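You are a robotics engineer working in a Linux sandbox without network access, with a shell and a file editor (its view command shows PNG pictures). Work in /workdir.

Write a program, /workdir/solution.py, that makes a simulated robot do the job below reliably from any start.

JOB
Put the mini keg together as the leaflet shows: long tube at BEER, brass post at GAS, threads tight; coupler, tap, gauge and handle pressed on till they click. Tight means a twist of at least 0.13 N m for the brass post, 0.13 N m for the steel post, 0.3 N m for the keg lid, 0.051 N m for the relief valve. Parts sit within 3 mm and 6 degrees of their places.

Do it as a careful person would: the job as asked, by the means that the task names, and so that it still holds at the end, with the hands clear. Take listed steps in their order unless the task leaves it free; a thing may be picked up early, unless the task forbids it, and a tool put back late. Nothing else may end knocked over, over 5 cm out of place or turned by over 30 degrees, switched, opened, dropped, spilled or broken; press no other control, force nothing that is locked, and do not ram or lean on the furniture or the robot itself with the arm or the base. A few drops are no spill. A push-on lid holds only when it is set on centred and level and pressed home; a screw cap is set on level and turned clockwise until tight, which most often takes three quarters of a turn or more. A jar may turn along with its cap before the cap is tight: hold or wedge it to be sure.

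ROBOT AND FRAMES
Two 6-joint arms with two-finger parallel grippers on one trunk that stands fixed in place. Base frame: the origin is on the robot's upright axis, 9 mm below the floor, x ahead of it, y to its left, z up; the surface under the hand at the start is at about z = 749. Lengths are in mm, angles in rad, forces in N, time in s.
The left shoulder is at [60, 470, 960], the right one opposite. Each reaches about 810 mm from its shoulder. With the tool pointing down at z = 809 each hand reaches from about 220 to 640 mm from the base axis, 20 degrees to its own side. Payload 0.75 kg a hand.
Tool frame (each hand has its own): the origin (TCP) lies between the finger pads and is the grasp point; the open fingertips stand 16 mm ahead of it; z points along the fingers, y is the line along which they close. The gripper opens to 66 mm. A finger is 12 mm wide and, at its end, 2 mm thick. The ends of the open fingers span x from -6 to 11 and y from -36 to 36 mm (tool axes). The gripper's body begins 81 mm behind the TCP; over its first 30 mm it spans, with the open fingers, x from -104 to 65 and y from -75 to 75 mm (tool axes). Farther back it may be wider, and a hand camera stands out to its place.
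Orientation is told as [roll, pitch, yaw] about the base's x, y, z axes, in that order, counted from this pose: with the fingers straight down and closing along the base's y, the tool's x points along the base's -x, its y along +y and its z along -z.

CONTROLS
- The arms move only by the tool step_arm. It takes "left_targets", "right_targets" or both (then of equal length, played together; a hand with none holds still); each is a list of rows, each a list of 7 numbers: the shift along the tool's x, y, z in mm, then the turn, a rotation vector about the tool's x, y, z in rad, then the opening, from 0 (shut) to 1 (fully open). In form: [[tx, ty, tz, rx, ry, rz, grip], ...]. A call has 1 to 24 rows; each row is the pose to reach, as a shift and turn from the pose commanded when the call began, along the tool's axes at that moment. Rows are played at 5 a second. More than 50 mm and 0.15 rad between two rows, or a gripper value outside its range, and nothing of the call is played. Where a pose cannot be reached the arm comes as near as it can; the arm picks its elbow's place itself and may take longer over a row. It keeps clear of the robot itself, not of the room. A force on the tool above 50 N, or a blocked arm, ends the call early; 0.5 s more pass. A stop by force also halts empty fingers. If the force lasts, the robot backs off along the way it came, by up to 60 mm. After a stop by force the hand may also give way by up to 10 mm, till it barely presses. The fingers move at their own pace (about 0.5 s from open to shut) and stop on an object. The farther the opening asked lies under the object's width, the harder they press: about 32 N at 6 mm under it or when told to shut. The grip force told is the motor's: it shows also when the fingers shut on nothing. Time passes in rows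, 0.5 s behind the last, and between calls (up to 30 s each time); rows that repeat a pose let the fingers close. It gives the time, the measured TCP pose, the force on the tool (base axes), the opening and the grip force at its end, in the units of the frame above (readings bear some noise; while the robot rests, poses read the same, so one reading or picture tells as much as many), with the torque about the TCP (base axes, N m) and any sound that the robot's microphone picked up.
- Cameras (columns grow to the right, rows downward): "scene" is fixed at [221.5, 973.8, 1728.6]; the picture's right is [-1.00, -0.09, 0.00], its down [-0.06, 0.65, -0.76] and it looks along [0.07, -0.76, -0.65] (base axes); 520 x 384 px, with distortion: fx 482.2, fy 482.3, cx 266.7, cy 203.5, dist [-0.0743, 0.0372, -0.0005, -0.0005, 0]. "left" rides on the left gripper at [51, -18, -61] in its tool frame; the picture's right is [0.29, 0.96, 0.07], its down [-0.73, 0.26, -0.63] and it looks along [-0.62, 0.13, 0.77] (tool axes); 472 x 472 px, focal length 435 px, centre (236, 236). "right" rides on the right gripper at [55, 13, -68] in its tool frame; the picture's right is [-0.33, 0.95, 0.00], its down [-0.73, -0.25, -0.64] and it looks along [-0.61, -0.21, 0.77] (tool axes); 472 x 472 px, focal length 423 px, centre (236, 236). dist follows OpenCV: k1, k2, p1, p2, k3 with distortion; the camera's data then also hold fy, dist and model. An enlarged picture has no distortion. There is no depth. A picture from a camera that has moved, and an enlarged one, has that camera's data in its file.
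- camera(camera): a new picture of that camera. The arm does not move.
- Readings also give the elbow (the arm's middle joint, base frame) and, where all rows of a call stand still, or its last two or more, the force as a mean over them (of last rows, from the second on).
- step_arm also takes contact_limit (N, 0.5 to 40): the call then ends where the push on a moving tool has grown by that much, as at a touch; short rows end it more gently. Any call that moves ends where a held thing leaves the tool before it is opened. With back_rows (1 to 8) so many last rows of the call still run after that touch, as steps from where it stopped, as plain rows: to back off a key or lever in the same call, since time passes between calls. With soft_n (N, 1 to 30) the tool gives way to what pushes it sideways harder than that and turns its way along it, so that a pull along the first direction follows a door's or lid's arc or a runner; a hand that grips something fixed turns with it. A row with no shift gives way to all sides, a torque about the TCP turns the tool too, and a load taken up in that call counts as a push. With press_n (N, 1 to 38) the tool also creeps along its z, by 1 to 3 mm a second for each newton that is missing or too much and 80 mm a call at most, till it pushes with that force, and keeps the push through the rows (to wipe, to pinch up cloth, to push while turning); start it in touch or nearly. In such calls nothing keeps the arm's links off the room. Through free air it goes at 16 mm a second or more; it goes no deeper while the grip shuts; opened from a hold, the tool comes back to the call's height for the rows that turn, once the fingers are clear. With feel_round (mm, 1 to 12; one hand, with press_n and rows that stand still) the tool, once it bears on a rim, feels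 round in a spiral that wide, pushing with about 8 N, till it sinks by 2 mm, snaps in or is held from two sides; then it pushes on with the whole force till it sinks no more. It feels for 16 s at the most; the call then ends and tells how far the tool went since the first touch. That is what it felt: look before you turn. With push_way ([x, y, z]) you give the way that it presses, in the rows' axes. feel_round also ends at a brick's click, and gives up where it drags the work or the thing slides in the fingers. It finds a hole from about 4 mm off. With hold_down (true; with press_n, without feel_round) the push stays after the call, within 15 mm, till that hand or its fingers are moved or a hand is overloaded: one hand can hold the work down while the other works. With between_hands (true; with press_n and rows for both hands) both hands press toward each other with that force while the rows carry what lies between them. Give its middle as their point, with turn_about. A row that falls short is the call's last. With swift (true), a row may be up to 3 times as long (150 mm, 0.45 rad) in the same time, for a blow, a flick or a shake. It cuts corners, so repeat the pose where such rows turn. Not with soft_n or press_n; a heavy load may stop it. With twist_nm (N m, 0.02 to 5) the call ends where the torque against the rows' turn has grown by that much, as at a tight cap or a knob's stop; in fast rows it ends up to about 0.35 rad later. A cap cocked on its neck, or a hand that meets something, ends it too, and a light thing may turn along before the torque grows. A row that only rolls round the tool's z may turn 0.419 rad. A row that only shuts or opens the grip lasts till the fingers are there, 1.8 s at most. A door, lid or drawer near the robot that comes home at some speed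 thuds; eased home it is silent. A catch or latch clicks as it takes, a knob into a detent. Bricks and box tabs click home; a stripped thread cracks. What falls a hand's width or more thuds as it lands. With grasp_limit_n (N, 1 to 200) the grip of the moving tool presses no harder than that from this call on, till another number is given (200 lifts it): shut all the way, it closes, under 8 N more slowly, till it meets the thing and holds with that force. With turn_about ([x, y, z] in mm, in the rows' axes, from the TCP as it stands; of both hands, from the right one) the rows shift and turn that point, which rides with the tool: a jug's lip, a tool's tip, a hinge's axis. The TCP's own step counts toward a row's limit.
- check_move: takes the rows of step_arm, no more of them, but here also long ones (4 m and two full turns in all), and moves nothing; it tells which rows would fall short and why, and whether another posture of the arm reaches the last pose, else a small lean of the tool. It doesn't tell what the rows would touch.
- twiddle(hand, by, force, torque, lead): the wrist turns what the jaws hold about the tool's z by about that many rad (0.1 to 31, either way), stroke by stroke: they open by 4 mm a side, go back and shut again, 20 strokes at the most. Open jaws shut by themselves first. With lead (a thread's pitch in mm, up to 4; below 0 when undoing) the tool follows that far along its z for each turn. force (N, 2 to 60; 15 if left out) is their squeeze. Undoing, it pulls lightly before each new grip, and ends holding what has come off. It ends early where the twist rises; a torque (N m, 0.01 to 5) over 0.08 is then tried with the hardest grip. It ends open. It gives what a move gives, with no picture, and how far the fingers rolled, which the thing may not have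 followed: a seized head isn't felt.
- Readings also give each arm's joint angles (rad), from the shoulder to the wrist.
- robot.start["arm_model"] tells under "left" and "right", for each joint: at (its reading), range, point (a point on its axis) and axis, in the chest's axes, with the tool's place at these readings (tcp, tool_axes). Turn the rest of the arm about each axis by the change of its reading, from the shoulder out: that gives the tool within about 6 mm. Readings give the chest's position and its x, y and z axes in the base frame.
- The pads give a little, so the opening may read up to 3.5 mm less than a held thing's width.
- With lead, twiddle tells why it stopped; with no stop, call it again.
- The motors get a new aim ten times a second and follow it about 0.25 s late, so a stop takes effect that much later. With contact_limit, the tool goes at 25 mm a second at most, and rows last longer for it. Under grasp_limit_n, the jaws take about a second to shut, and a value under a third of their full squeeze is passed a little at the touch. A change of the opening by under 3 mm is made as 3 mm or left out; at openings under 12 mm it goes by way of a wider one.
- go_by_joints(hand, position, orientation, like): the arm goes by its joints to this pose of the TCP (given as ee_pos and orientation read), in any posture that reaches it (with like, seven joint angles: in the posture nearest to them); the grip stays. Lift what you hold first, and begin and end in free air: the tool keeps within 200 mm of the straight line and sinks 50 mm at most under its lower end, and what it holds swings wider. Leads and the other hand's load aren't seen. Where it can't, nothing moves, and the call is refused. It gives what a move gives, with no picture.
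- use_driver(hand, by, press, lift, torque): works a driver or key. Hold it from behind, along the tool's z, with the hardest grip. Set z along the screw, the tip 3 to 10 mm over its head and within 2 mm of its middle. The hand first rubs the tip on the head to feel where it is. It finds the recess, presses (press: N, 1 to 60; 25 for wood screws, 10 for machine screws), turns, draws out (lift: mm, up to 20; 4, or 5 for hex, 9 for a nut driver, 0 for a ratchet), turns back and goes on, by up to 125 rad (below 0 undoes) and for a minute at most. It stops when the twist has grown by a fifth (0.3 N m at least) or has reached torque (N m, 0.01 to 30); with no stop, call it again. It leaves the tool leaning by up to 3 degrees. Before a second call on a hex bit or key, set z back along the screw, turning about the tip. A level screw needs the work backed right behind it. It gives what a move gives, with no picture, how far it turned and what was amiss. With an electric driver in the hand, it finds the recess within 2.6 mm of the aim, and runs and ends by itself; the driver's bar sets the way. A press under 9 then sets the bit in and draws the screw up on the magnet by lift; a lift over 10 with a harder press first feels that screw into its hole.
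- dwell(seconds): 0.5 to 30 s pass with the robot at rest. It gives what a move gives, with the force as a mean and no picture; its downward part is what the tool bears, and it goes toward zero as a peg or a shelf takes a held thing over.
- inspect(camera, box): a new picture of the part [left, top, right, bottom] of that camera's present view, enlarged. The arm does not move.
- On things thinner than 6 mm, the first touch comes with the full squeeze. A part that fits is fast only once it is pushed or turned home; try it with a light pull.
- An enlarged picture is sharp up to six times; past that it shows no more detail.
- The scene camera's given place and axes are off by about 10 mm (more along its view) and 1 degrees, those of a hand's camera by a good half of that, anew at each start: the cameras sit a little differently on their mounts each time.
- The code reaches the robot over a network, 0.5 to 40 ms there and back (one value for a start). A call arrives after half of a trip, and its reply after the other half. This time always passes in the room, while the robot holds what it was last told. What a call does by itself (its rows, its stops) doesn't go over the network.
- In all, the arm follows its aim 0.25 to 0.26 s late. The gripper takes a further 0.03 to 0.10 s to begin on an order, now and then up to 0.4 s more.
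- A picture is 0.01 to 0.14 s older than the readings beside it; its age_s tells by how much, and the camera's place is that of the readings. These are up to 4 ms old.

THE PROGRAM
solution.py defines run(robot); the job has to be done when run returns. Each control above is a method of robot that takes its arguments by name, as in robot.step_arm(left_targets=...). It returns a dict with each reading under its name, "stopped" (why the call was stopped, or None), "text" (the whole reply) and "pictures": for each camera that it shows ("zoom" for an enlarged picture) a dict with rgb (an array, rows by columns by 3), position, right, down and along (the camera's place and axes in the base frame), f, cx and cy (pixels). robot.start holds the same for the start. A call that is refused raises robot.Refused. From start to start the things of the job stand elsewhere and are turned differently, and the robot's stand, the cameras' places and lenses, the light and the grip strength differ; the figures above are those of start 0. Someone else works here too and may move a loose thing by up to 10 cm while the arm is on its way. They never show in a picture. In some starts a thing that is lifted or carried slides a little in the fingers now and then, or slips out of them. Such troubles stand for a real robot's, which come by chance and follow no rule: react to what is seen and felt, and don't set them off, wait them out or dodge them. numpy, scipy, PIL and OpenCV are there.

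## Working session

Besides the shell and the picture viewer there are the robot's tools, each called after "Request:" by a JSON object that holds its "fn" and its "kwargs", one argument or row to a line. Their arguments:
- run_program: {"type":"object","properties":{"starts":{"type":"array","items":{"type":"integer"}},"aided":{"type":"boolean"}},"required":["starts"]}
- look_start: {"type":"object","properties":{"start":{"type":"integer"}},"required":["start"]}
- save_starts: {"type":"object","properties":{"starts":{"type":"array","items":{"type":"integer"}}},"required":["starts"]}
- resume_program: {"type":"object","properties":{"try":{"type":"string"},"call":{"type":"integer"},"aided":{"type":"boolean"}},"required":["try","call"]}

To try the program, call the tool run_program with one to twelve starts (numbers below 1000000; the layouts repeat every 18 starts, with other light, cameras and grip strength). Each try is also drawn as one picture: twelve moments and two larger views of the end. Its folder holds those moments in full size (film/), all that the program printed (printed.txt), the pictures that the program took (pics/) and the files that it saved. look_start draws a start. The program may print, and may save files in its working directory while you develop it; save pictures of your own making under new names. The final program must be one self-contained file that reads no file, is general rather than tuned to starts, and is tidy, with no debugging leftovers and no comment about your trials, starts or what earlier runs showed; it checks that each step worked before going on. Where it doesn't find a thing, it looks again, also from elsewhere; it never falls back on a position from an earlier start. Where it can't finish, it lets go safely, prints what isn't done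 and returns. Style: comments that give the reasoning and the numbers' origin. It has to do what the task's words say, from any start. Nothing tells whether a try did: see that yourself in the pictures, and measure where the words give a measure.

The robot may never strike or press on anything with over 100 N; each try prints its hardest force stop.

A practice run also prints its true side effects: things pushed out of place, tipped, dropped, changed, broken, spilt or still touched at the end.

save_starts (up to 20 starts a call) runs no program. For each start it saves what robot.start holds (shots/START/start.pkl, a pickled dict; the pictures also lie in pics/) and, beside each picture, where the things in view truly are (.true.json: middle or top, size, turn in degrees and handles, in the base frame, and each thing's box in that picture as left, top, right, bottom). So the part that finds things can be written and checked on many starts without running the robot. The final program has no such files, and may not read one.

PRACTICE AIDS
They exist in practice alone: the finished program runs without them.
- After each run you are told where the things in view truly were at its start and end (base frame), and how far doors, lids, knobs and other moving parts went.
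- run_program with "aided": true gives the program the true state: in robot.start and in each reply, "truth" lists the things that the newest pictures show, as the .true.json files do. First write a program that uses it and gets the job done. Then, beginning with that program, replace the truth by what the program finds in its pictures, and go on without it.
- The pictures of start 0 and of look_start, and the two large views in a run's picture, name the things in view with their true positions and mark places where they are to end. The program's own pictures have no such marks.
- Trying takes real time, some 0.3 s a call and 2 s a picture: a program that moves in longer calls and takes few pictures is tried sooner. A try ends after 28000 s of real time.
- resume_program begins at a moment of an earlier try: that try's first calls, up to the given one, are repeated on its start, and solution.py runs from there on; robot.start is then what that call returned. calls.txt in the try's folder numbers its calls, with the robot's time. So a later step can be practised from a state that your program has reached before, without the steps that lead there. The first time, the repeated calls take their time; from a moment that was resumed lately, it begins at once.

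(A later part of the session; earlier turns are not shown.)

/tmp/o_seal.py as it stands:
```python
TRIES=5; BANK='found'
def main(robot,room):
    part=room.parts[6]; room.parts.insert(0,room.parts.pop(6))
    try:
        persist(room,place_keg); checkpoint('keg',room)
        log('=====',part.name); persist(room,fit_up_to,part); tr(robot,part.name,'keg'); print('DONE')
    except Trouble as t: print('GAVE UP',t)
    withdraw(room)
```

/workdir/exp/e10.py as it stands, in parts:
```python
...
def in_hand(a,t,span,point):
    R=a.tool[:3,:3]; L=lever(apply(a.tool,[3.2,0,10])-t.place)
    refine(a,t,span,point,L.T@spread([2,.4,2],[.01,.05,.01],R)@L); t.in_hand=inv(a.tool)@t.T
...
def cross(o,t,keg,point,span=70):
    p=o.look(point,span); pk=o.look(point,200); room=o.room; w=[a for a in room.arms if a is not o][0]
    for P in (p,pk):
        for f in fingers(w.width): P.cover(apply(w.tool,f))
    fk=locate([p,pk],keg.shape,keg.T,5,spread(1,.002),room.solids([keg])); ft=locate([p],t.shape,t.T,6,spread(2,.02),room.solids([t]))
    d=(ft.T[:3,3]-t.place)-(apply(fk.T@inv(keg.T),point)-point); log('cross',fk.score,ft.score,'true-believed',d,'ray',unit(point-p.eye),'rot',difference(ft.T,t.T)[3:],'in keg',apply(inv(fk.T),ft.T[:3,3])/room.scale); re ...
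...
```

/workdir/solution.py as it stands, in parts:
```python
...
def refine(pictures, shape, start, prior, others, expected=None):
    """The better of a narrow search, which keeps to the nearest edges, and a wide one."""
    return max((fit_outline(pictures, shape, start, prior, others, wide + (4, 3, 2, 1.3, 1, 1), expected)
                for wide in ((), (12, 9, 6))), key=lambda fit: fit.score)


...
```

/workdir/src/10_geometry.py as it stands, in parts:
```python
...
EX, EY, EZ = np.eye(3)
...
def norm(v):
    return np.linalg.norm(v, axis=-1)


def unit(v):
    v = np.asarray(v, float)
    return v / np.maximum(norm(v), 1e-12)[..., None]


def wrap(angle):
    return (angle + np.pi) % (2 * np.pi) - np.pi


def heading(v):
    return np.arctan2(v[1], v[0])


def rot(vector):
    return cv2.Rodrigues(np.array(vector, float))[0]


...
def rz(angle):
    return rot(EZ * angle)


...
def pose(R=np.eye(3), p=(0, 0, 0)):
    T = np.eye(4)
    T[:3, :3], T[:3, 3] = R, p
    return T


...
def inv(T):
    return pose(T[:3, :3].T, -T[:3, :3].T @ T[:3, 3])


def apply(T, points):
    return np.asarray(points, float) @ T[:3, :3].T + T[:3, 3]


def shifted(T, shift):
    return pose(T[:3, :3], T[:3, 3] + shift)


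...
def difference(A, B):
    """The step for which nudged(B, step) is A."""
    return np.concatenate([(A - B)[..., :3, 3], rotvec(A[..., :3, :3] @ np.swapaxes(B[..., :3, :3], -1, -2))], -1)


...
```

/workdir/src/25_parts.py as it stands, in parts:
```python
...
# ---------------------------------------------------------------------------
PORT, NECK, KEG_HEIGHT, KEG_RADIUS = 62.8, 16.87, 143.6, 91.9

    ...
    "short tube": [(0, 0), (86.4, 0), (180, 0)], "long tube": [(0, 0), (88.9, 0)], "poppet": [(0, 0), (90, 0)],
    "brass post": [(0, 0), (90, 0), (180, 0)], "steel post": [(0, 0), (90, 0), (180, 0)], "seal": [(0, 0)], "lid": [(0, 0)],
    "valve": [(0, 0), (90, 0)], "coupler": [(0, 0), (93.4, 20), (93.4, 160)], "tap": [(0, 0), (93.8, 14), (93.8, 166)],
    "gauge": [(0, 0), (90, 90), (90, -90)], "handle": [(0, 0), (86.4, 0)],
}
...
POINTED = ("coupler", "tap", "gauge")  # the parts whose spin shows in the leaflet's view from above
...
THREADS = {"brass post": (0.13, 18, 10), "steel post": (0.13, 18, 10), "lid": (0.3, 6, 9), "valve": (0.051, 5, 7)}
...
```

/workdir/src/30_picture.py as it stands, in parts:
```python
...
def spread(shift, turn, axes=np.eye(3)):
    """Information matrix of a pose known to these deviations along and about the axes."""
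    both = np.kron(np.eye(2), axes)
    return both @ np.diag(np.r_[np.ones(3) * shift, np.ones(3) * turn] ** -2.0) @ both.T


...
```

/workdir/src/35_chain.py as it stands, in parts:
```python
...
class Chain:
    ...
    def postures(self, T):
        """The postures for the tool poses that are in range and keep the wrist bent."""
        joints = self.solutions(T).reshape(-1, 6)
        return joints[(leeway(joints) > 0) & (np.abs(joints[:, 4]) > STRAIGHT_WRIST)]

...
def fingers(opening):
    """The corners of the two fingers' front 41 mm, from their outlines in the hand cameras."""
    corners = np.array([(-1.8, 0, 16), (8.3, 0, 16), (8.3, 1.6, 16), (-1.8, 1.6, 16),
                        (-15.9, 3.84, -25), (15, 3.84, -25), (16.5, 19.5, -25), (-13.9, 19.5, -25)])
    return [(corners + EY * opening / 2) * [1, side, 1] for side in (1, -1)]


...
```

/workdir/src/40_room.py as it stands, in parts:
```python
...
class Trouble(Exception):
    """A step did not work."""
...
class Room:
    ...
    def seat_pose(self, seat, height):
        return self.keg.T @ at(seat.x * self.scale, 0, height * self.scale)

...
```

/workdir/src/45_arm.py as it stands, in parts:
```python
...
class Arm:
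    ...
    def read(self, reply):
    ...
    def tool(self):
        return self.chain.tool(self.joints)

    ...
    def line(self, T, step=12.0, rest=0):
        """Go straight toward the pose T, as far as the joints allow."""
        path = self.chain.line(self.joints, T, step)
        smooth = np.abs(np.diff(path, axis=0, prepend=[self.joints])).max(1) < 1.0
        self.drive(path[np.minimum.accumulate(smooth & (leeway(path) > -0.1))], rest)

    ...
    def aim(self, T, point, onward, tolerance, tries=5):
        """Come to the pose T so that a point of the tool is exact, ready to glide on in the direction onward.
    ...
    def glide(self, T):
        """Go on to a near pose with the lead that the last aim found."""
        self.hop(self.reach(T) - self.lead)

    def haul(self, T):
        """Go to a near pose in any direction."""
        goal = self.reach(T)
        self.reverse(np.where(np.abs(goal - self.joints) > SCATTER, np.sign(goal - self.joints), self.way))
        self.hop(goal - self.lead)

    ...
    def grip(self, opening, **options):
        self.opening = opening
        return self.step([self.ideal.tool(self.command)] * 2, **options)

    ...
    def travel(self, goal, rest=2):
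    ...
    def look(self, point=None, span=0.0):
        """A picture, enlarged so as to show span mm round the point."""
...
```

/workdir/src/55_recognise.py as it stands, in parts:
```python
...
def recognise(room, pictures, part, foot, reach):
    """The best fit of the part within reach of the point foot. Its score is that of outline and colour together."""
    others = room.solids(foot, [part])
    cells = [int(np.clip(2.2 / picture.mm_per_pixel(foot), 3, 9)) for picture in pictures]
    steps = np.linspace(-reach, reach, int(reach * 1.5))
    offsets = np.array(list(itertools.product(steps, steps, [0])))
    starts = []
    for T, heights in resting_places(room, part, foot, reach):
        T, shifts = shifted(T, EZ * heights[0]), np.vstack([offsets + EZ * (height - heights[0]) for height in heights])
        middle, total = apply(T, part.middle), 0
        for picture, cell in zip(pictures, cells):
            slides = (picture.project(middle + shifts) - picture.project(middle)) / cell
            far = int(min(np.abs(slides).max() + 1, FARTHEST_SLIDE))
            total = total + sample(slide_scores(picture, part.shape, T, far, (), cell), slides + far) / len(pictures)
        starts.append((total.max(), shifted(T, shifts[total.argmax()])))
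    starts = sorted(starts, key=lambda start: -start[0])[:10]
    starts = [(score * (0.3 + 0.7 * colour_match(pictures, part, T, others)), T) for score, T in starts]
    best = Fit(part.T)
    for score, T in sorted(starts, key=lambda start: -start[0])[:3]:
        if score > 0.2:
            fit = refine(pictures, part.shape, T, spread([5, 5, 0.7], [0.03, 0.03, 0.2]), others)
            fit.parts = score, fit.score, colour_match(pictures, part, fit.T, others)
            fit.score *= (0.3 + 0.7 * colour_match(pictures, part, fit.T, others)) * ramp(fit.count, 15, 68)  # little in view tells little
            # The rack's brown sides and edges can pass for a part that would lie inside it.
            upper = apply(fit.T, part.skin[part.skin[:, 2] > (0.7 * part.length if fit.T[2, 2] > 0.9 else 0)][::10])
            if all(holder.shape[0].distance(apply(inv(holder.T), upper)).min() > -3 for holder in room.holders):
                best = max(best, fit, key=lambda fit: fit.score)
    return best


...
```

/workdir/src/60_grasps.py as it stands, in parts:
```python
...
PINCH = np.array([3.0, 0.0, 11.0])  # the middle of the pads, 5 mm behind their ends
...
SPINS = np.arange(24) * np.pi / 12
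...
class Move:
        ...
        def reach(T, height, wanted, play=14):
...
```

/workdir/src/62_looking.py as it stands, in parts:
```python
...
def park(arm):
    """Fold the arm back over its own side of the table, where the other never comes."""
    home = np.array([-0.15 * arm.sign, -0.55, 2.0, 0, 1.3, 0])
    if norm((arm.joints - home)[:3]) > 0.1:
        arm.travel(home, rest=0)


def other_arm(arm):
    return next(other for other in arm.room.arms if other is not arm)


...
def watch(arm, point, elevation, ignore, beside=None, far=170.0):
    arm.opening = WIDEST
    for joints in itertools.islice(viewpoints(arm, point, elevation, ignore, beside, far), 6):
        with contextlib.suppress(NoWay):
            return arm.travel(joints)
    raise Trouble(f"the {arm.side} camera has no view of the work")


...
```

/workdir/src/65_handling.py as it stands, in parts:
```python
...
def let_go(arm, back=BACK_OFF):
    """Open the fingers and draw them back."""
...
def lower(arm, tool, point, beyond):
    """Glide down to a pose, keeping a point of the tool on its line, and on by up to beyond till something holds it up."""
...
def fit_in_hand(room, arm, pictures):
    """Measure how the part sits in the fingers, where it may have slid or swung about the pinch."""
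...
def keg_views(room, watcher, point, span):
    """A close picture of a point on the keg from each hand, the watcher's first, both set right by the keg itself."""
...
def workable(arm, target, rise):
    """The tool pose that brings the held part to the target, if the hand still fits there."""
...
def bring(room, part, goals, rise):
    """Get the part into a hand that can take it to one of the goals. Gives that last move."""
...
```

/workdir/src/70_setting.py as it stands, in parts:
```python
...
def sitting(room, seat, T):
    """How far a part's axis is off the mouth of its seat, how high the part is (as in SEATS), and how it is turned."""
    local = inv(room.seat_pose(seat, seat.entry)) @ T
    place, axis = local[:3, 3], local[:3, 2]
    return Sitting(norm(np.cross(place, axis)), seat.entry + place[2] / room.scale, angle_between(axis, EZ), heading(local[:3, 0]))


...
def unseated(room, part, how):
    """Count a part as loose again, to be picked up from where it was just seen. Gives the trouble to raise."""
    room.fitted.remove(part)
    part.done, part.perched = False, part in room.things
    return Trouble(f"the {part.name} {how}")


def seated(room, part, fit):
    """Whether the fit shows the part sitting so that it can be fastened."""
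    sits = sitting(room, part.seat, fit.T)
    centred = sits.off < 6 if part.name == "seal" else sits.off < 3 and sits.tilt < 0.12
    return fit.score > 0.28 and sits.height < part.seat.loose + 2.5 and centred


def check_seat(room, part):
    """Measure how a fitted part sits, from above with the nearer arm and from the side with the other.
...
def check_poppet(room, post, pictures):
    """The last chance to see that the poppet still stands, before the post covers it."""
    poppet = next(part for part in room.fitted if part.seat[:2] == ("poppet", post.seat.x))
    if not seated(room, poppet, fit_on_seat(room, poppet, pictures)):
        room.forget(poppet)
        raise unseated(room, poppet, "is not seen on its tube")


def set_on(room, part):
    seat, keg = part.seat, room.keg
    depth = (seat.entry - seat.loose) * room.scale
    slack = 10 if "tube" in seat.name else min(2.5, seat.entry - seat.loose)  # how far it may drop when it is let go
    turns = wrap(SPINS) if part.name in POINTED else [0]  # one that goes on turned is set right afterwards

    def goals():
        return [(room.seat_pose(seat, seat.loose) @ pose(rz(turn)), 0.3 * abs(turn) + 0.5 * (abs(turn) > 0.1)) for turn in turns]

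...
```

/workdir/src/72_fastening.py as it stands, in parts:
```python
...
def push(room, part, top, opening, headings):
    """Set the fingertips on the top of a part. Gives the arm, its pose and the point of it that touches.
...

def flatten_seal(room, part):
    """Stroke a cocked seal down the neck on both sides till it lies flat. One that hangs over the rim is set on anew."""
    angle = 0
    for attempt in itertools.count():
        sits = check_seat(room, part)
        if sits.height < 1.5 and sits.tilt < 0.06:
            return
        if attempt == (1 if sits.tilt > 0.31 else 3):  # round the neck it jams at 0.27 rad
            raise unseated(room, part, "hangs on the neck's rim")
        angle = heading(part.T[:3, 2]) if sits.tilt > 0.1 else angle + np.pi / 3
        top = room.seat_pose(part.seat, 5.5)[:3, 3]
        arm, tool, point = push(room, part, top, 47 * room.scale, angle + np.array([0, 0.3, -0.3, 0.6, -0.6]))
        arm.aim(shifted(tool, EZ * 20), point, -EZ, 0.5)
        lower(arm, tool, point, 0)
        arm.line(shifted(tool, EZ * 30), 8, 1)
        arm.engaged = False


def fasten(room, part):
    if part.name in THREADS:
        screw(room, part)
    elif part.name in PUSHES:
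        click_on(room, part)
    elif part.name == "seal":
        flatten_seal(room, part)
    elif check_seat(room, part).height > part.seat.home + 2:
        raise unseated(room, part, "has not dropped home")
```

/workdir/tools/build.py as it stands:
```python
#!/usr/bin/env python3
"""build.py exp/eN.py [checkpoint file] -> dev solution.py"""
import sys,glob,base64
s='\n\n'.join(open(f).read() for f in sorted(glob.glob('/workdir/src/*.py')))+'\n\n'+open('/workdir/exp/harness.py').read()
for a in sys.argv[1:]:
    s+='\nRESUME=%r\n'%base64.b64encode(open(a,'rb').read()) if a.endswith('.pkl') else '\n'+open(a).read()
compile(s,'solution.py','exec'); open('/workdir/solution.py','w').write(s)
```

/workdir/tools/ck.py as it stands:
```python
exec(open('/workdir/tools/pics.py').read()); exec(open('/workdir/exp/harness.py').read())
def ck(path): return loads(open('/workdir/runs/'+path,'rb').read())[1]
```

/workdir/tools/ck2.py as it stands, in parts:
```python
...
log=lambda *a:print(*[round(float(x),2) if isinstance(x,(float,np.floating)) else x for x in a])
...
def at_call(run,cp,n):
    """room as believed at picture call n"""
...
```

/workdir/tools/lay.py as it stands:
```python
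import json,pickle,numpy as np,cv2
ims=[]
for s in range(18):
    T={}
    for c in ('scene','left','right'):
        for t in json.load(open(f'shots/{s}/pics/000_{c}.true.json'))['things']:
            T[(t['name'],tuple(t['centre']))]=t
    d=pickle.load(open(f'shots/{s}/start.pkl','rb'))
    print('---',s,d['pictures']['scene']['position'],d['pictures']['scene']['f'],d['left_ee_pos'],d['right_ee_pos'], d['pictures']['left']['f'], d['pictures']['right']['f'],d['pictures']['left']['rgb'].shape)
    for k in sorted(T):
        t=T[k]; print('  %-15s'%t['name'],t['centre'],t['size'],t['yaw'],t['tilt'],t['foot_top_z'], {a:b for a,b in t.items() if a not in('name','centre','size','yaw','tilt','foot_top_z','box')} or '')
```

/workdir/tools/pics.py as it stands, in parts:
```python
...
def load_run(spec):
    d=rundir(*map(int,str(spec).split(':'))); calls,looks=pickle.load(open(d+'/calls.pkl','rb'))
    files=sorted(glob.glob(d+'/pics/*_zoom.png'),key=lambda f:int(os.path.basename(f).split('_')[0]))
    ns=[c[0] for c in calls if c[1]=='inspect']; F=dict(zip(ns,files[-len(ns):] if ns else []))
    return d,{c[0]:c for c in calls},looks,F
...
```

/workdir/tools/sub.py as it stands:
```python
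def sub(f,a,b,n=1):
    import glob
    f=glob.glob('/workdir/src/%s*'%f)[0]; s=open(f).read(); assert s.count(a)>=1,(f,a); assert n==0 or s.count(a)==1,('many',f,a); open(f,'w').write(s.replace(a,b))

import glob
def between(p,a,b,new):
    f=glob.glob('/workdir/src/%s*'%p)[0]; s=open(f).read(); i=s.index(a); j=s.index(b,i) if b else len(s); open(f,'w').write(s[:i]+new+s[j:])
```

```bash
cd /workdir && cat > /tmp/t3.py <<'EOF'
exec(open('/workdir/tools/ck2.py').read())
import sys,glob
run=sys.argv[1]
for d in sorted(glob.glob('runs/%s_start*'%run)):
    s=d.split('start')[1]
    try: L=open(d+'/log.txt').read().split('=====')[1].split('\n')
    except Exception: continue
    _,C,looks,F=load_run('%s:%s'%(run,s))
    last=None;tips=''
    for l in L:
        if '  tips' in l: tips=' '.join(l.split()[3:])
        if '  sits' in l: last=int(l.split()[0][1:])
        if 'TROUBLE' in l: last=None; print('   ',s,l[:110])
        if 'on seat' in l:
            if last:
                k=looks[last]; th={n:T for n,T,h in k['things']}; K=th['keg']; S=th['seal']; tool=k['tool']; sc=k['scale']
                p=apply(tool,PINCH); out=unit((p-S[:3,3])*[1,1,0]); side=np.cross(EZ,out); o=S[:3,3]-K[:3,3]
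                F2=[apply(tool,f[:4]) for f in fingers(k['width'])]; F2.sort(key=lambda f:(f.mean(0)-K[:3,3])@out); I=F2[0]
                print(s,last,'out %.1f side %.1f h %.1f'%(o@out,o@side,o[2]/sc),'inner finger r-neck %.1f..%.1f z-rim %.1f'%(((I-K[:3,3])@out).min()-22.69*sc,((I-K[:3,3])@out).max()-22.69*sc,I[:,2].min()-K[2,3]-NECK*sc),'lean %.2f %.2f'%(-tool[:3,2]@out,tool[:3,2]@side),tips,'->',l.split('[')[1][:22])
                last=None
            else: print('      then',l.split()[0],l.split()[5],l.split('[')[1][:22])
EOF
python3 /tmp/t3.py 045 | cut -c1-170
```

```text
37 62 out 1.1 side 0.4 h 13.7 inner finger r-neck -2.3..0.9 z-rim -0.7 lean 0.22 -0.11 -1.826 [-2.1 -2.7 0.9] -> 4.973 9.564 0.406 0.67
      then #87 0.69 5.276 9.369 0.411 0.89
    37 #87 124 TROUBLE the seal hangs on the neck's rim 
    37 #191 218 TROUBLE the seal does not go on 
    37 #280 281 TROUBLE the seal does not go on 
37 367 out -0.0 side 0.5 h 16.2 inner finger r-neck -4.8..-1.9 z-rim 1.0 lean 0.19 -0.11 0.081 [-0.2 0.5 3.2] -> 3.059 9.238 0.292 0.56
      then #390 0.714  0.583 -0.418  0.008 -
38 128 out -0.3 side -0.5 h 14.9 inner finger r-neck -4.0..-1.7 z-rim 0.7 lean 0.17 -0.14 -0.261 [ 0.1 -0.4 8.4] -> 3.064 8.462 0.331 3.05
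      then #151 0.513 2.833 8.102 0.286 3.04
      then #167 0.675  0.789 -0.343  0.005  
39 127 out -0.5 side -0.1 h 16.4 inner finger r-neck -1.9..-0.4 z-rim 1.3 lean 0.24 0.02 -0.314 [-0.7 0.7 2.2] -> 3.92  8.933 0.336 1.45
      then #158 0.682  0.574 -0.555  0.009 -
40 111 out 0.5 side 0.1 h 16.3 inner finger r-neck -1.3..0.3 z-rim 0.3 lean 0.23 0.02 -1.212 [0.9 1.3 2.5] ->  0.318 -0.517  0.009  
42 95 out -0.6 side -0.2 h 16.5 inner finger r-neck -5.2..-3.2 z-rim 1.5 lean 0.12 0.02 0.863 [-0.3 0.9 11.4] -> 3.578 8.986 0.336 0.81
      then #121 0.713  0.944 -0.495  0.006  
    43 #122 111 TROUBLE the seal does not go on 
    43 #225 222 TROUBLE the seal does not go on 
    43 #227 227 TROUBLE the right arm was stopped: stopped in row 8 (right hand): the held thing left the tool; the c
      then #238 0.005  8.098  2.581  0.312 -
      then #245 0.004 6.985 4.641 0.245 2.59
    43 #483 722 TROUBLE the seal is not found 
      then #491 0.005  4.03   5.26   0.269 -
      then #499 0.005  7.501  3.404  0.288 -
    43 #705 1145 TROUBLE the seal is not found 
    44 #160 164 TROUBLE the seal does not go on 
    44 #255 234 TROUBLE the seal does not go on 
    44 #348 301 TROUBLE the seal does not go on 
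    44 #465 423 TROUBLE the seal does not go on 
44 530 out 0.7 side 0.7 h 16.9 inner finger r-neck -1.7..0.1 z-rim -0.2 lean 0.24 0.01 -1.637 [-0.7 -1.4 1.7] ->  0.286 -0.562  0.01   
    45 #212 241 TROUBLE the seal does not go on 
    45 #218 259 TROUBLE the right arm was stopped: stopped in row 9 (right hand): the held thing left the tool; the c
      then #227 0.005 6.034 5.335 0.325 0.50
      then #234 0.004 5.632 6.55  0.285 1.48
    45 #417 623 TROUBLE the seal is not found 
      then #426 0.005  4.121  5.979  0.322 -
      then #432 0.005 6.999 3.384 0.288 0.37
    45 #532 828 TROUBLE the seal is not found 
      then #541 0.004  5.799  5.589  0.322 -
      then #547 0.005 7.017 3.377 0.289 0.37
    45 #637 1012 TROUBLE the seal is not found 
    46 #207 367 TROUBLE the seal does not go on 
    46 #292 508 TROUBLE the seal does not go on 
    46 #383 625 TROUBLE the seal does not go on 
46 460 out 0.5 side 1.1 h 16.6 inner finger r-neck -2.0..-0.4 z-rim -0.2 lean 0.25 0.04 -1.782 [-1.2 -2.3 1.8] ->  3.733 10.171  0.352  
      then #485 0.587  4.784 10.674  0.422  
    46 #485 762 TROUBLE the seal hangs on the neck's rim 
    46 #581 980 TROUBLE the seal does not go on 
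47 77 out 0.2 side -0.7 h 15.7 inner finger r-neck -4.0..-1.2 z-rim 2.0 lean 0.15 -0.16 1.09 [-0.2 -1.4 4.5] ->  4.157 10.296  0.394 -
      then #103 0.735  5.028 10.544  0.432 -
    47 #103 122 TROUBLE the seal hangs on the neck's rim 
    47 #114 143 TROUBLE the fingers missed the seal 
      then #124 0.683  4.187  8.956  0.4   -
      then #130 0.674  4.118  9.005  0.395 -
      then #148 0.672  5.026  9.413  0.411 -
    47 #148 181 TROUBLE the seal hangs on the neck's rim 
47 194 out -0.2 side -1.3 h 16.4 inner finger r-neck -5.6..-2.5 z-rim 3.0 lean 0.16 -0.01 2.222 [0.6 0.1 9.6] ->  4.54  10.663  0.42   
      then #222 0.628  5.059 10.847  0.424  
    47 #222 292 TROUBLE the seal hangs on the neck's rim 
    47 #236 328 TROUBLE the left arm was stopped: stopped in row 20 (left hand): the held thing left the tool; the co
48 61 out 0.8 side 0.0 h 16.5 inner finger r-neck -1.2..0.6 z-rim 0.7 lean 0.22 -0.01 -0.771 [-0.1 0.4 2. ] ->  0.482 -0.165  0.013  
```

```bash
cd /workdir
cp /tmp/o_seal.py exp/o_seal.py; cp /tmp/t3.py tools/seal.py
cat > /tmp/e.py <<'EOF'
exec(open('tools/sub.py').read())
between('70','def set_on(',None,'''def drop_seal(room, arm):
    """Lower the seal's far side beside the neck, and draw the pinched side just past the rim.

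    It has to fall from there: a finger that went down inside it would drag it up again.
    """
    tool = shifted(arm.tool, -4.5 * EZ)
    arm.glide(tool)
    rim = apply(room.keg.T, EZ * NECK_HEIGHT * room.scale)
    pad = min((apply(tool, finger[:2]) - rim for finger in fingers(arm.width)), key=lambda edge: norm(edge.mean(0)[:2]))
    out = pad.mean(0) * [1, 1, 0]
    arm.aim(shifted(tool, unit(out) * (NECK_RADIUS * room.scale + 1) - out + EZ * (1.1 - pad[:, 2].min())), PINCH, -EZ, 0.35)
    log("  tips", norm(out) - NECK_RADIUS * room.scale, arm.force, arm.look(rim, 100) and "")
    log("  sits")


def set_on(room, part):
    seat, keg = part.seat, room.keg
    depth = (seat.entry - seat.loose) * room.scale
    slack = 10 if "tube" in seat.name else min(2.5, seat.entry - seat.loose)  # how far it may drop when it is let go
    play = 0.7 if "tube" in seat.name else 1.0 if seat.name == "seal" else 0.45  # how far off its seat's axis it goes on
    turns = wrap(SPINS) if part.name in POINTED else [0]  # one that goes on turned is set right afterwards

    def goals():
        return [(room.seat_pose(seat, seat.loose) @ pose(rz(turn)), 0.3 * abs(turn) + 0.5 * (abs(turn) > 0.1)) for turn in turns]

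    move = bring(room, part, goals, depth + 18)
    arm, watcher = move.arm, other_arm(move.arm)
    target, sits = inv(keg.T) @ move.target, None
    if seat.name == "seal":  # its far side goes over the neck first
        target = target @ pose(rot(0.1 * unit(np.cross(apply(move.grasp, PINCH), EZ))))
    for attempt in range(14):
        tool, origin = keg.T @ target @ inv(part.in_hand), part.in_hand[:3, 3]
        mouth = room.seat_pose(seat, seat.entry)[:3, 3]
        if sits and sits.height < seat.entry + 0.5:  # it is held up on the way in
            arm.line(shifted(arm.tool, EZ * ((seat.entry - sits.height) * room.scale + 12)), 6, 1)
        elif not sits or norm(difference(tool, arm.tool)[3:]) > 0.12:  # it is not there yet, or has swung in the fingers
            park(watcher)
            arm.travel(arm.reach(shifted(tool, EZ * (depth + 18)), move.postures[1]))
            watch(watcher, mouth + 5 * EZ, 0.4, [part, keg], (arm.eye - mouth) * [1, 1, 0])
        elif sits.off > play + 0.07 * attempt or sits.height > seat.entry + 6:
            arm.aim(shifted(workable(arm, keg.T @ target, depth), EZ * (depth + 3)), origin, -EZ, 0.4)
        elif seat.name == "seal":
            drop_seal(room, arm)
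            break
        else:
            for _ in range(4):  # where it meets a rim, it is lifted a little and tried again: the hand's scatter searches
                short = lower(arm, tool, origin, 1 if seat.name in THREADS or seat.name == "poppet" else 0)
                if short < slack:
                    break
                arm.haul(shifted(tool, EZ * (short + 8)))
        pictures = keg_views(room, watcher, mouth + 10 * EZ, 70 + 2 * part.shape[0].r.max())
        fit_in_hand(room, arm, pictures)
        sits = sitting(room, seat, part.T)
        log("  sits", np.array(sits))
        if "post" in part.name and sits.height > seat.entry:
            check_poppet(room, part, pictures)
        if sits.height < seat.loose + slack and sits.off < max(slack, 2.5) and sits.tilt < 0.25 and seat.name != "seal":
            break
    else:
        raise Trouble(f"the {part.name} does not go on")
    room.fitted.append(part)
    let_go(arm)
''')
sub('25','PORT, NECK, KEG_HEIGHT, KEG_RADIUS = 62.8, 16.87, 143.6, 91.9','PORT, KEG_HEIGHT, KEG_RADIUS, NECK_HEIGHT, NECK_RADIUS = 62.8, 143.6, 91.9, 16.87, 22.69')
sub('25','"seal": [(0, 0)], "lid": [(0, 0)],\n','"lid": [(0, 0)],\n    "seal": [(tilt, 0) for tilt in range(0, 50, 12)],  # when it falls, it may lean on something\n')
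sub('55','spread([5, 5, 0.7], [0.03, 0.03, 0.2]), others)','spread([5, 5, 0.7], [0.03, 0.03, 0.2]) / (8 if part.name == "seal" else 1), others)')
between('72','def flatten_seal(','def fasten(','''def flatten_seal(room, part):
    """Stroke a cocked seal down the neck on both sides till it lies flat."""
    angle, neck = 0, 2 * NECK_RADIUS * room.scale
    for attempt in itertools.count():
        sits = check_seat(room, part)
        if sits.height < 1.5 and sits.tilt < 0.06:
            return
        if attempt == 5:
            raise unseated(room, part, "hangs on the neck's rim")
        angle = heading(part.T[:3, 2]) if sits.tilt > 0.1 else angle + np.pi / 3
        top = room.seat_pose(part.seat, 5.5)[:3, 3]
        arm, tool, point = push(room, part, top, neck + 1.7, angle + np.array([0, 0.3, -0.3, 0.6, -0.6]))
        if sits.tilt > 0.32 or sits.height > 12:  # it hangs over the rim: opening fingers shove it off from inside
            arm.grip(4)
            arm.aim(shifted(tool, EZ * ((NECK_HEIGHT - 5.5) * room.scale + 1.5)), point, -EZ, 0.5)
            arm.grip(neck - 4)
            log("  spread", arm.width, neck - 4, arm.force)
            arm.grip(neck - 20)
            arm.line(shifted(tool, EZ * 25), 8)
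            arm.grip(neck + 1.7)
        arm.aim(shifted(tool, EZ * 20), point, -EZ, 0.5)
        lower(arm, tool, point, 0)
        arm.line(shifted(tool, EZ * 30), 8, 1)
        arm.engaged = False


''')
sub('70','centred = sits.off < 6 if','centred = sits.off < 13 if')
EOF
python3 /tmp/e.py; sed -i 's/NECK\*sc/NECK_HEIGHT*sc/' tools/seal.py; cat tools/sv.py | head -60; grep -n "SPOT" runs/045_start43/log.txt | head -40 | tr '\n' ' '
```

```text
exec(open('/workdir/tools/ck.py').read()); exec(open('/workdir/exp/lay.py').read())
def survey_data(run,s,tag='SURVEY'):
    d,C,looks,F=load_run('%d:%d'%(run,s)); room=ck(os.path.basename(d)+'/ck_survey.pkl')
    ns=[int(l.split()[0][1:]) for l in open(d+'/log.txt') if tag in l]
    room.things=[t for t in room.things if t.name not in('clutter','back')]
    return room,[get_pic(looks,F,n) for n in ns]
def log(*a): print(*[round(float(x),3) if isinstance(x,(float,np.floating)) else x for x in a])
TN={'short gas tube':'short tube','long dip tube':'long tube','poppet':'poppet','brass post':'brass post','steel post':'steel post','lid seal':'seal','keg lid':'lid','relief valve':'valve','gas coupler':'coupler','beer tap':'tap','pressure gauge':'gauge','tap handle':'handle'}
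def show_map(M,spots,s,room):
    im=np.zeros(GRID.shape[:2]+(3,),np.uint8); im[M.top]=60; im[M.behind]=(90,40,40)
    im[(M.level(4)[0]==0)&M.top]=255
    im=cv2.resize(im,None,fx=4/3,fy=4/3,interpolation=cv2.INTER_NEAREST); px=lambda p:(int((p[1]+800)/3),int((p[0]-150)/3))
    for p in spots: cv2.circle(im,px(p),9,(0,255,255),1)
    return im[::-1,::-1]
def survey2(run,s):
    d,C,looks,F=load_run('%d:%d'%(run,s)); room=ck(os.path.basename(d)+'/ck_cal.pkl')
    n=[int(l.split()[0][1:]) for l in open(d+'/log.txt') if 'holder rack' in l][0]
    return room,[get_pic(looks,F,k) for k in sorted(looks) if k<=n][-12:]
def spot_data(run,s):
    d,C,looks,F=load_run('%d:%d'%(run,s)); room=ck(os.path.basename(d)+'/ck_found.pkl'); out=[]
    for l in open(d+'/log.txt'):
        if 'CHECKPOINT found' in l: break
        if 'SPOT' in l:
            n=int(l.split()[0][1:]); foot=np.array(eval(l[l.index('['):l.index(']')+1])); out.append((n,foot,float(l.split()[-1]),[k for k in sorted(looks) if k<=n][-2:]))
    return room,out,lambda k:get_pic(looks,F,k)
150:#279 317 SPOT [568.1, 204.3, 734.8] 7 151:#283 324 SPOT [556.9, 261.5, 734.8] 7 152:#287 330 SPOT [545.6, 318.8, 734.8] 7 153:#291 336 SPOT [534.3, 376.0, 734.8] 7 154:#297 348 SPOT [487.8, -168.3, 734.0] 36 155:#301 354 SPOT [507.2, -239.7, 733.9] 36 156:#305 361 SPOT [526.6, -311.1, 733.9] 36 157:#309 370 SPOT [414.0, -64.0, 734.5] 30 159:#313 376 SPOT [418.0, -132.0, 734.5] 30 160:#317 383 SPOT [394.0, -208.0, 734.5] 30 161:#324 398 SPOT [586.0, 336.0, 734.5] 30 162:#328 404 SPOT [338.0, 432.0, 734.5] 30 163:#335 420 SPOT [378.0, -96.0, 734.5] 30 165:#340 430 SPOT [598.0, 268.0, 734.5] 30 166:#344 438 SPOT [610.0, 208.0, 734.5] 30 167:#350 450 SPOT [474.0, -292.0, 734.5] 30 168:#356 461 SPOT [574.0, 388.0, 734.5] 30 169:#360 468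 SPOT [734.0, 60.0, 734.5] 30 170:#364 475 SPOT [586.0, 64.0, 734.5] 30 171:#369 485 SPOT [454.0, -216.0, 734.5] 30 172:#374 494 SPOT [522.0, -136.0, 734.5] 30 173:#378 501 SPOT [198.0, -460.0, 734.5] 30 174:#385 517 SPOT [294.0, 428.0, 734.5] 30 175:#390 531 SPOT [198.0, -380.0, 734.5] 30 176:#394 536 SPOT [198.0, -304.0, 734.5] 30 177:#398 542 SPOT [202.0, -128.0, 734.5] 30 178:#403 553 SPOT [198.0, -520.0, 734.5] 30 179:#407 562 SPOT [546.0, -212.0, 734.5] 30 180:#412 574 SPOT [202.0, 224.0, 734.5] 30 181:#418 586 SPOT [574.0, -324.0, 734.5] 30 182:#422 592 SPOT [198.0, -244.0, 734.5] 30 183:#426 599 SPOT [202.0, -68.0, 734.5] 30 184:#431 612 SPOT [202.0, 116.0, 734.5] 30 185:#438 631 SPOT [198.0, -184.0, 734.5] 30 186:#442 638 SPOT [490.0, -340.0, 734.5] 30 187:#448 649 SPOT [686.0, 44.0, 734.5] 30 188:#453 660 SPOT [198.0, -572.0, 734.5] 30 189:#458 671 SPOT [442.0, -28.0, 734.5] 30 190:#462 679 SPOT [326.0, -392.0, 734.5] 30 191:#468 693 SPOT [284.7, -1.7, 895.6] 40 
```

```bash
cd /workdir && cat src/57_survey.py src/75_keg.py
```

```text
# ---------------------------------------------------------------------------
# The survey: a map of the table from a dozen views, on which all that is not
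# bare wood stands out.
# ---------------------------------------------------------------------------
CELL = 4.0
GRID = np.stack(np.meshgrid(np.arange(150, 900, CELL), np.arange(-800, 800, CELL), 0.0, indexing="ij"), -1)[:, :, 0]


def on_grid(image, points):
    index = np.clip(np.round((points[..., :2] - GRID[0, 0, :2]) / CELL), 0, np.array(GRID.shape[:2]) - 1).astype(int)
    return image[index[..., 0], index[..., 1]]


def distance_to(mask):
    return CELL * ndimage.distance_transform_edt(~mask)


def bare_wood(picture, wood):
    """The pixels that show the table: the largest smooth patch of its hue, and patches of just that colour."""
    logs = picture.logs
    slope = np.sqrt((picture.slopes[0] ** 2 + picture.slopes[1] ** 2).sum(2))
    smooth = (slope < 2.2 + 2 * np.median(slope)) & (norm(hue(logs) - wood) < 0.03 + 0.5 * norm(wood)) & (picture.free > 0)
    labels, count = ndimage.label(ndimage.binary_opening(smooth, iterations=2))
    areas = np.bincount(labels.ravel())
    patches = sorted((k for k in range(1, count + 1) if areas[k] > 600), key=lambda k: -areas[k])
    colours = [np.median(logs[labels == k], 0) for k in patches]
    return np.isin(labels, [k for k, colour in zip(patches, colours) if np.abs(colour - colours[0]).max() < 0.12 or areas[k] > 3e4])


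class Backdrop:
    """What ends the bare table on the far side, the leaflet or the wall, as an obstacle 300 mm high.

    The leaflet leans back by 30 degrees; 24 are granted, counted from the nearest foot within 60 mm.
    """

    extent = np.inf

    def __init__(self, behind):
        x = GRID[..., :1]
        foot = ndimage.minimum_filter1d(np.where(behind, x[..., 0], x.max()).min(0), int(120 / CELL))
        z = np.arange(0, 400, 2 * CELL)
        solid = behind[..., None] & (x > foot[:, None] + 0.45 * z) & (z < 300)
        self.field = ndimage.distance_transform_edt(~solid[::2, ::2]).astype(np.float32) * 2 * CELL - CELL

    def distance(self, points):
        index = np.clip(np.round((points - GRID[0, 0]) / (2 * CELL)), 0, np.array(self.field.shape) - 1).astype(int)
        return self.field[index[..., 0], index[..., 1], index[..., 2]]


class TableMap:
    def __init__(self, room, pictures):
        self.room, self.pictures = room, pictures
        middle = GRID[(np.abs(GRID[..., 0] - 400) < 150) & (np.abs(GRID[..., 1]) < 450)]  # table, however the robot stands
        hues = {}
        for picture in pictures:
            picture.cover(apply(room.keg.T, room.keg.shape[0].surface(8.0)[0]))  # its wall mirrors the wood
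            pixels = picture.project(middle + EZ * room.table)
            hues.setdefault(picture.f, []).append(hue(sample(picture.logs, pixels[picture.shows(pixels)])))
        self.woods = [bare_wood(picture, np.median(np.vstack(hues[picture.f]), 0)) for picture in pictures]
        bare = (self.level(4)[0] > 0) & (GRID[..., 0] > STAND)
        self.by_keg = norm((GRID - room.keg.place)[..., :2]) < KEG_RADIUS * room.scale + 10
        covered = ~bare & ~self.by_keg
        side = int(110 / CELL)  # nothing of the job but the keg is that broad
        broad = ndimage.maximum_filter(ndimage.minimum_filter(covered, side, mode="nearest"), side, mode="nearest")
        broad = ndimage.binary_dilation(broad, iterations=8, mask=covered)
        self.behind = np.maximum.accumulate(broad & (GRID[..., 0] > 450), axis=0)
        labels, top = ndimage.label(ndimage.binary_opening(bare, iterations=3))[0], np.zeros(bare.shape, np.uint8)
        if not labels.any():
            raise Trouble("the table is not seen")
        largest = labels == 1 + np.bincount(labels.ravel())[1:].argmax()
        cv2.fillConvexPoly(top, cv2.convexHull(np.argwhere(largest)[:, ::-1].astype(np.int32)), 1)
        self.top = (top > 0) & ~self.behind

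    def level(self, height, backing=None):
        """At that height: how many views see through to bare wood, and how many there are against the backing."""
        bare, looks = 0, 0
        for picture, wood in zip(self.pictures, self.woods):
            pixels = picture.project(GRID + EZ * (self.room.table + height))
            shown = picture.shows(pixels)
            if backing is not None:
                shown &= on_grid(backing, picture.on_level(pixels, self.room.table))
            bare, looks = bare + (shown & sample(wood, pixels)), looks + shown
        return bare, looks

    def lacks(self, part):
        """Whether most views see bare wood where the part should be. Of a tube, only the flange stands out."""
        point = apply(part.T, EZ * part.length) if "tube" in part.name else part.centre
        bare, looks = (on_grid(counts, point) for counts in self.level(point[2] - self.room.table))
        return bare > 0.6 * looks and part.name != "seal"

    def find_holder(self, holder):
        """Fit the rack or the board where the map has a patch of its size. Gives whether it is there."""
        room, found = self.room, []
        half = holder.shape[0].corners[0, :2]
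        window = np.moveaxis(np.mgrid[-36:37, -36:37], 0, -1) * CELL
        bare, looks = self.level(holder.shape[0].corners[0, 2])
        covered = np.float32(ramp(bare / np.maximum(looks, 1), 0.8, 0.2) * (self.top & ~self.by_keg))
        for yaw in np.arange(0, np.pi, 0.06):
            outside = (np.abs(window @ rz(yaw)[:2, :2]) - half).max(-1)
            inner, outer = outside < 0, (outside > 6) & (outside < 16)
            match = cv2.filter2D(covered, -1, inner / inner.sum() - 0.5 * outer / outer.sum())
            peaks = (match == ndimage.maximum_filter(match, 31)) & (match > 0.5)
            found += [(value, yaw, point + EZ * room.table) for value, point in zip(match[peaks], GRID[peaks])]
        fits = [Fit(holder.T)]
        while found and len(fits) < 8:
            _, yaw, point = max(found, key=lambda peak: peak[0])
            found = [peak for peak in found if norm(peak[2] - point) > 40]
            near = sorted(self.pictures, key=lambda picture: norm(picture.project(point) - picture.centre))[:4]
            fit = locate(near, holder.shape[:1], pose(rz(yaw), point), 15, spread([10, 10, 0.3], [0.002, 0.002, 0.1]))
            fits += [fit_outline(near, holder.shape, fit.T @ pose(rz(turn)), spread([2, 2, 0.3], [0.002, 0.002, 0.02]), (), (2, 1.3, 1))
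                     for turn in (0, np.pi)]
        best = max(fits, key=lambda fit: fit.score)
        log("holder", holder.name, np.array([fit.score for fit in fits]), best.T[:3, 3], heading(best.T[:3, 0]))
        holder.T = best.T
        return best.score > 0.5

    def spots(self):
        """Points on the table near all that the known things don't account for, the likeliest parts first."""
        room, inside = self.room, distance_to(~self.top)
        for picture, holder in itertools.product(self.pictures, room.holders):
            picture.cover(apply(holder.T, holder.shape[0].corners))
        weight = np.zeros(inside.shape)
        # The heights of a lying tube, of the other lying parts and of the flange of a standing short tube.
        for height, views in ((4, 1), (14, 1), (44, 2)):
            bare, looks = self.level(height * room.scale, inside > 8)
            weight += (bare == 0) * np.clip(looks - views + 1, 0, 2) + 0.3 * (bare == 1) * (looks > 2)  # one view may err
        weight *= np.clip((inside - 10) / 40, 0, 1) * ~self.by_keg * (GRID[..., 0] < 840)  # no hand reaches farther
        for thing in room.things:
            if isinstance(thing, Part) and thing not in room.fitted:
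                weight[cdist(GRID[..., :2].reshape(-1, 2), apply(thing.T, thing.balls[::4, :3])[:, :2]).min(1).reshape(weight.shape) < 16] = 0
        spots = []
        while len(spots) < 40:
            near = ndimage.gaussian_filter(weight, 12 / CELL)
            if near.max() < 0.04:
                break
            spots.append(GRID[np.unravel_index(near.argmax(), near.shape)] + EZ * room.table)
            weight[norm((GRID - spots[-1])[..., :2]) < 42] = 0
        return spots
# ---------------------------------------------------------------------------
# Bringing the keg within reach. A hand that points straight down, as it must
# for screwing, gets 550 mm from its shoulder at the height of the keg's top.
# ---------------------------------------------------------------------------
UPRIGHT_REACH = 550.0


def on_table(room, thing):
    return thing in room.holders or thing in room.things and thing in room.loose and not thing.perched and (
        thing.centre[2] < room.keg.place[2] - 40)


def stand_costs(room, poses):
    """How awkward the keg is to work on in each of the poses; infinite where it can't be."""
    seats = carried(np.c_[np.outer([0, -PORT, PORT], EX) * room.scale, np.zeros(3)], poses)[..., None, :2]
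    away = norm(seats - [arm.shoulder[:2] for arm in room.arms])
    near, far = away.min(-1), away.max((-1, -2))  # the nearer arm screws, but either may bring the part
    costs = ((np.maximum(near - [500, 480, 480], 0) / 50) ** 2).sum(-1) + (np.maximum(far - 590, 0) / 60) ** 2
    for part in room.loose:
        if part.cramped and on_table(room, part):
            costs += (np.maximum(KEG_RADIUS * room.scale + 130 - norm(poses[..., :2, 3] - part.centre[:2]), 0) / 20) ** 2
    return np.where((near.max(-1) < UPRIGHT_REACH) & (far < 780), costs, np.inf)


def off_track(points, start, ends):
    """How far each of the points is from the straight tracks between a start and each of the ends, seen from above."""
    ways, points = (ends - start)[..., None, :2], (points - start)[:, :2]
    shares = np.clip((points * ways).sum(-1) / np.maximum((ways ** 2).sum(-1), 1e-9), 0, 1)
    return norm(points - shares[..., None] * ways)


def keg_stand(room, stuck):
    """The best pose for the keg, and the loose parts that are in its way there. The stuck ones can't be moved."""
    keg, radius = room.keg, KEG_RADIUS * room.scale
    places = np.array(list(itertools.product(np.arange(290, 500, 10), np.arange(-250, 251, 10), keg.place[2:])))
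    places = places[on_grid(distance_to(~room.top), places) > radius - 5]
    poses = np.array([at(*place) for place in places])[:, None] @ turns_about_z(SPINS) @ pose(keg.T[:3, :3])
    costs = stand_costs(room, poses) + norm(places - keg.place)[:, None] / 150 + 0.5 * np.abs(wrap(SPINS))
    blocking = {}
    for thing in room.things:
        if on_table(room, thing):
            corners = thing.shape[0].corners[:4] if thing in room.holders else None
            points = apply(thing.T, thing.balls[:, :3] if corners is None else np.vstack(np.linspace(corners, np.roll(corners, 1, 0), 12)))
            # A hand needs 50 mm beside the keg; what is already near its start may stay so while it moves off.
            passed = off_track(points, keg.place, places).min(1) < min(radius + 15, norm((points - keg.place)[:, :2]).min() - 1)
            blocking[thing] = passed | (cdist(places[:, :2], points[:, :2]).min(1) < radius + (50 if corners is None else 25))
            costs[blocking[thing]] += 100 if thing in stuck or thing in room.holders else 1.2
    best = np.unravel_index(costs.argmin(), costs.shape)
    log("stand", poses[best][:3, 3], wrap(SPINS[best[1]]), costs[best], stand_costs(room, keg.T), [thing.name for thing, blocks in blocking.items() if blocks[best[0]]])
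    if costs[best] > 100:
        raise Trouble("there is no room for the keg within reach")
    return poses[best], [thing for thing, blocks in blocking.items() if blocks[best[0]]], costs[best]


def place_keg(room):
    """Slide the keg to a good place, by its neck, unless it stands nearly as well."""
    keg, stuck, searched = room.keg, [], False
    for _ in range(14):
        target, in_way, cost = keg_stand(room, stuck)
        if stand_costs(room, keg.T) < cost + (10 if room.fitted else 1.0):
            return
        if any(part not in room.things for part in room.loose) and not searched:  # it might lie in the way
            survey(room)
            searched = True
            continue
        if in_way:
            try:
                set_aside(room, in_way[0], lambda spots: off_track(spots, keg.place, target[:3, 3]) - KEG_RADIUS * room.scale)
            except Unreachable:
                stuck.append(in_way[0])
            continue
        height, width = (14, 55.6) if any(part.name == "lid" for part in room.fitted) else (11, 45.4)
        pinches = [(pinch_pose(height * room.scale, *turns), width * room.scale)
                   for turns in itertools.product(SPINS, np.radians(np.arange(0, 61, 10)), (0, np.pi))]
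        room.move_keg(drag(room, keg, pinches, target))
        find_keg(room)
    raise Trouble("the keg does not come within reach")
```

```bash
cd /workdir && cat > /tmp/t4.py <<'EOF'
exec(open('/workdir/tools/ck2.py').read())
for run,cp,true in (('045_start43','keg',(408,-73)),('045_start45','keg',(404,-203)),('044_start47','p5',None)):
    _,C,looks,F=load_run(run.replace('_start',':'))
    k=0
    for l in open('runs/%s/log.txt'%run):
        if 'SPOT' in l:
            n=int(l.split()[0][1:]); foot=np.array(eval(l[l.index('['):l.index(']')+1])); reach=float(l.split()[-1])
            if (true and norm(foot[:2]-true)<45 or not true and foot[2]>800 and n>800) and k<5:
                k+=1
                room,P=at_call(run,cp,n); pics=P(*[m for m in sorted(looks) if m<=n][-2:])
                part=next(p for p in room.parts if p.name=='seal'); t0=time.time(); f=recognise(room,pics,part,foot,reach)
                print(run,n,foot,'%.2f'%f.score,np.round(getattr(f,'parts',0),2),apply(f.T,part.middle).round(1),np.degrees(np.arccos(f.T[2,2])).round(),'%.1fs'%(time.time()-t0))
EOF
python3 /tmp/t4.py
```

```text
045_start43 309 [414.  -64.  734.5] 0.63 [0.71 0.65 0.96] [409.6 -68.3 744.5] 16.0 0.6s
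045_start43 335 [378.  -96.  734.5] 0.59 [0.56 0.61 0.96] [409.1 -68.8 745.1] 17.0 0.6s
045_start43 565 [414.  -64.  734.5] 0.48 [0.76 0.51 0.92] [409.5 -69.6 744.9] 17.0 0.6s
045_start43 638 [382.  -96.  734.5] 0.50 [0.59 0.52 0.93] [409.3 -69.6 745. ] 17.0 0.7s
045_start45 300 [ 426.  -192.   745.6] 0.53 [0.77 0.56 0.93] [ 408.1 -199.   752.8] 9.0 0.7s
045_start45 317 [ 382.  -204.   745.6] 0.49 [0.81 0.53 0.9 ] [ 407.6 -198.9  753.3] 10.0 0.6s
045_start45 499 [ 398.  -184.   745.6] 0.53 [0.78 0.57 0.91] [ 408.1 -199.2  753.1] 9.0 0.6s
045_start45 528 [ 430.  -216.   745.6] 0.56 [0.83 0.58 0.93] [ 407.7 -198.9  752.2] 9.0 0.7s
045_start45 618 [ 386.  -200.   745.6] 0.52 [0.84 0.56 0.92] [ 408.1 -198.7  753.3] 11.0 0.6s
044_start47 918 [419.3 -75.8 877.4] 0.61 [0.71 0.67 0.87] [415.7 -43.9 889.8] 23.0 0.6s
044_start47 924 [421.8   2.  877.4] 0.68 [0.47 0.74 0.89] [415.7 -43.4 890. ] 22.0 0.6s
044_start47 928 [344.    4.5 877.4] 0.00 0 [ 572.3 -198.1  749.9] 1.0 0.4s
044_start47 934 [341.6 -73.3 877.4] 0.00 0 [ 572.3 -198.1  749.9] 1.0 0.4s
044_start47 1039 [418.9 -75.7 877.4] 0.67 [0.65 0.75 0.85] [415.4 -43.5 889.7] 23.0 0.7s
```

```bash
cd /workdir && cat > /tmp/e.py <<'EOF'
exec(open('tools/sub.py').read())
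sub('55','''            fit = refine(pictures, part.shape, T, spread([5, 5, 0.7], [0.03, 0.03, 0.2]) / (8 if part.name == "seal" else 1), others)
''','''            leaning = part.name == "seal" and T[2, 2] < 0.99  # then its tilt is only a guess
            fit = refine(pictures, part.shape, T, spread([5, 5, 0.7], [0.03, 0.03, 0.2]) / (8 if leaning else 1), others)
''')
EOF
python3 /tmp/e.py; ls bank | grep -E "^31[23]_16"; cp bank/312_167_found.pkl bank/313_167_found.pkl 2>/dev/null; python3 tools/build.py exp/job.py exp/o_seal.py; python3 -m pyflakes solution.py 2>/dev/null | head; grep -n "NECK\b" solution.py
```

```text
312_168_cal.pkl
312_168_found.pkl
```

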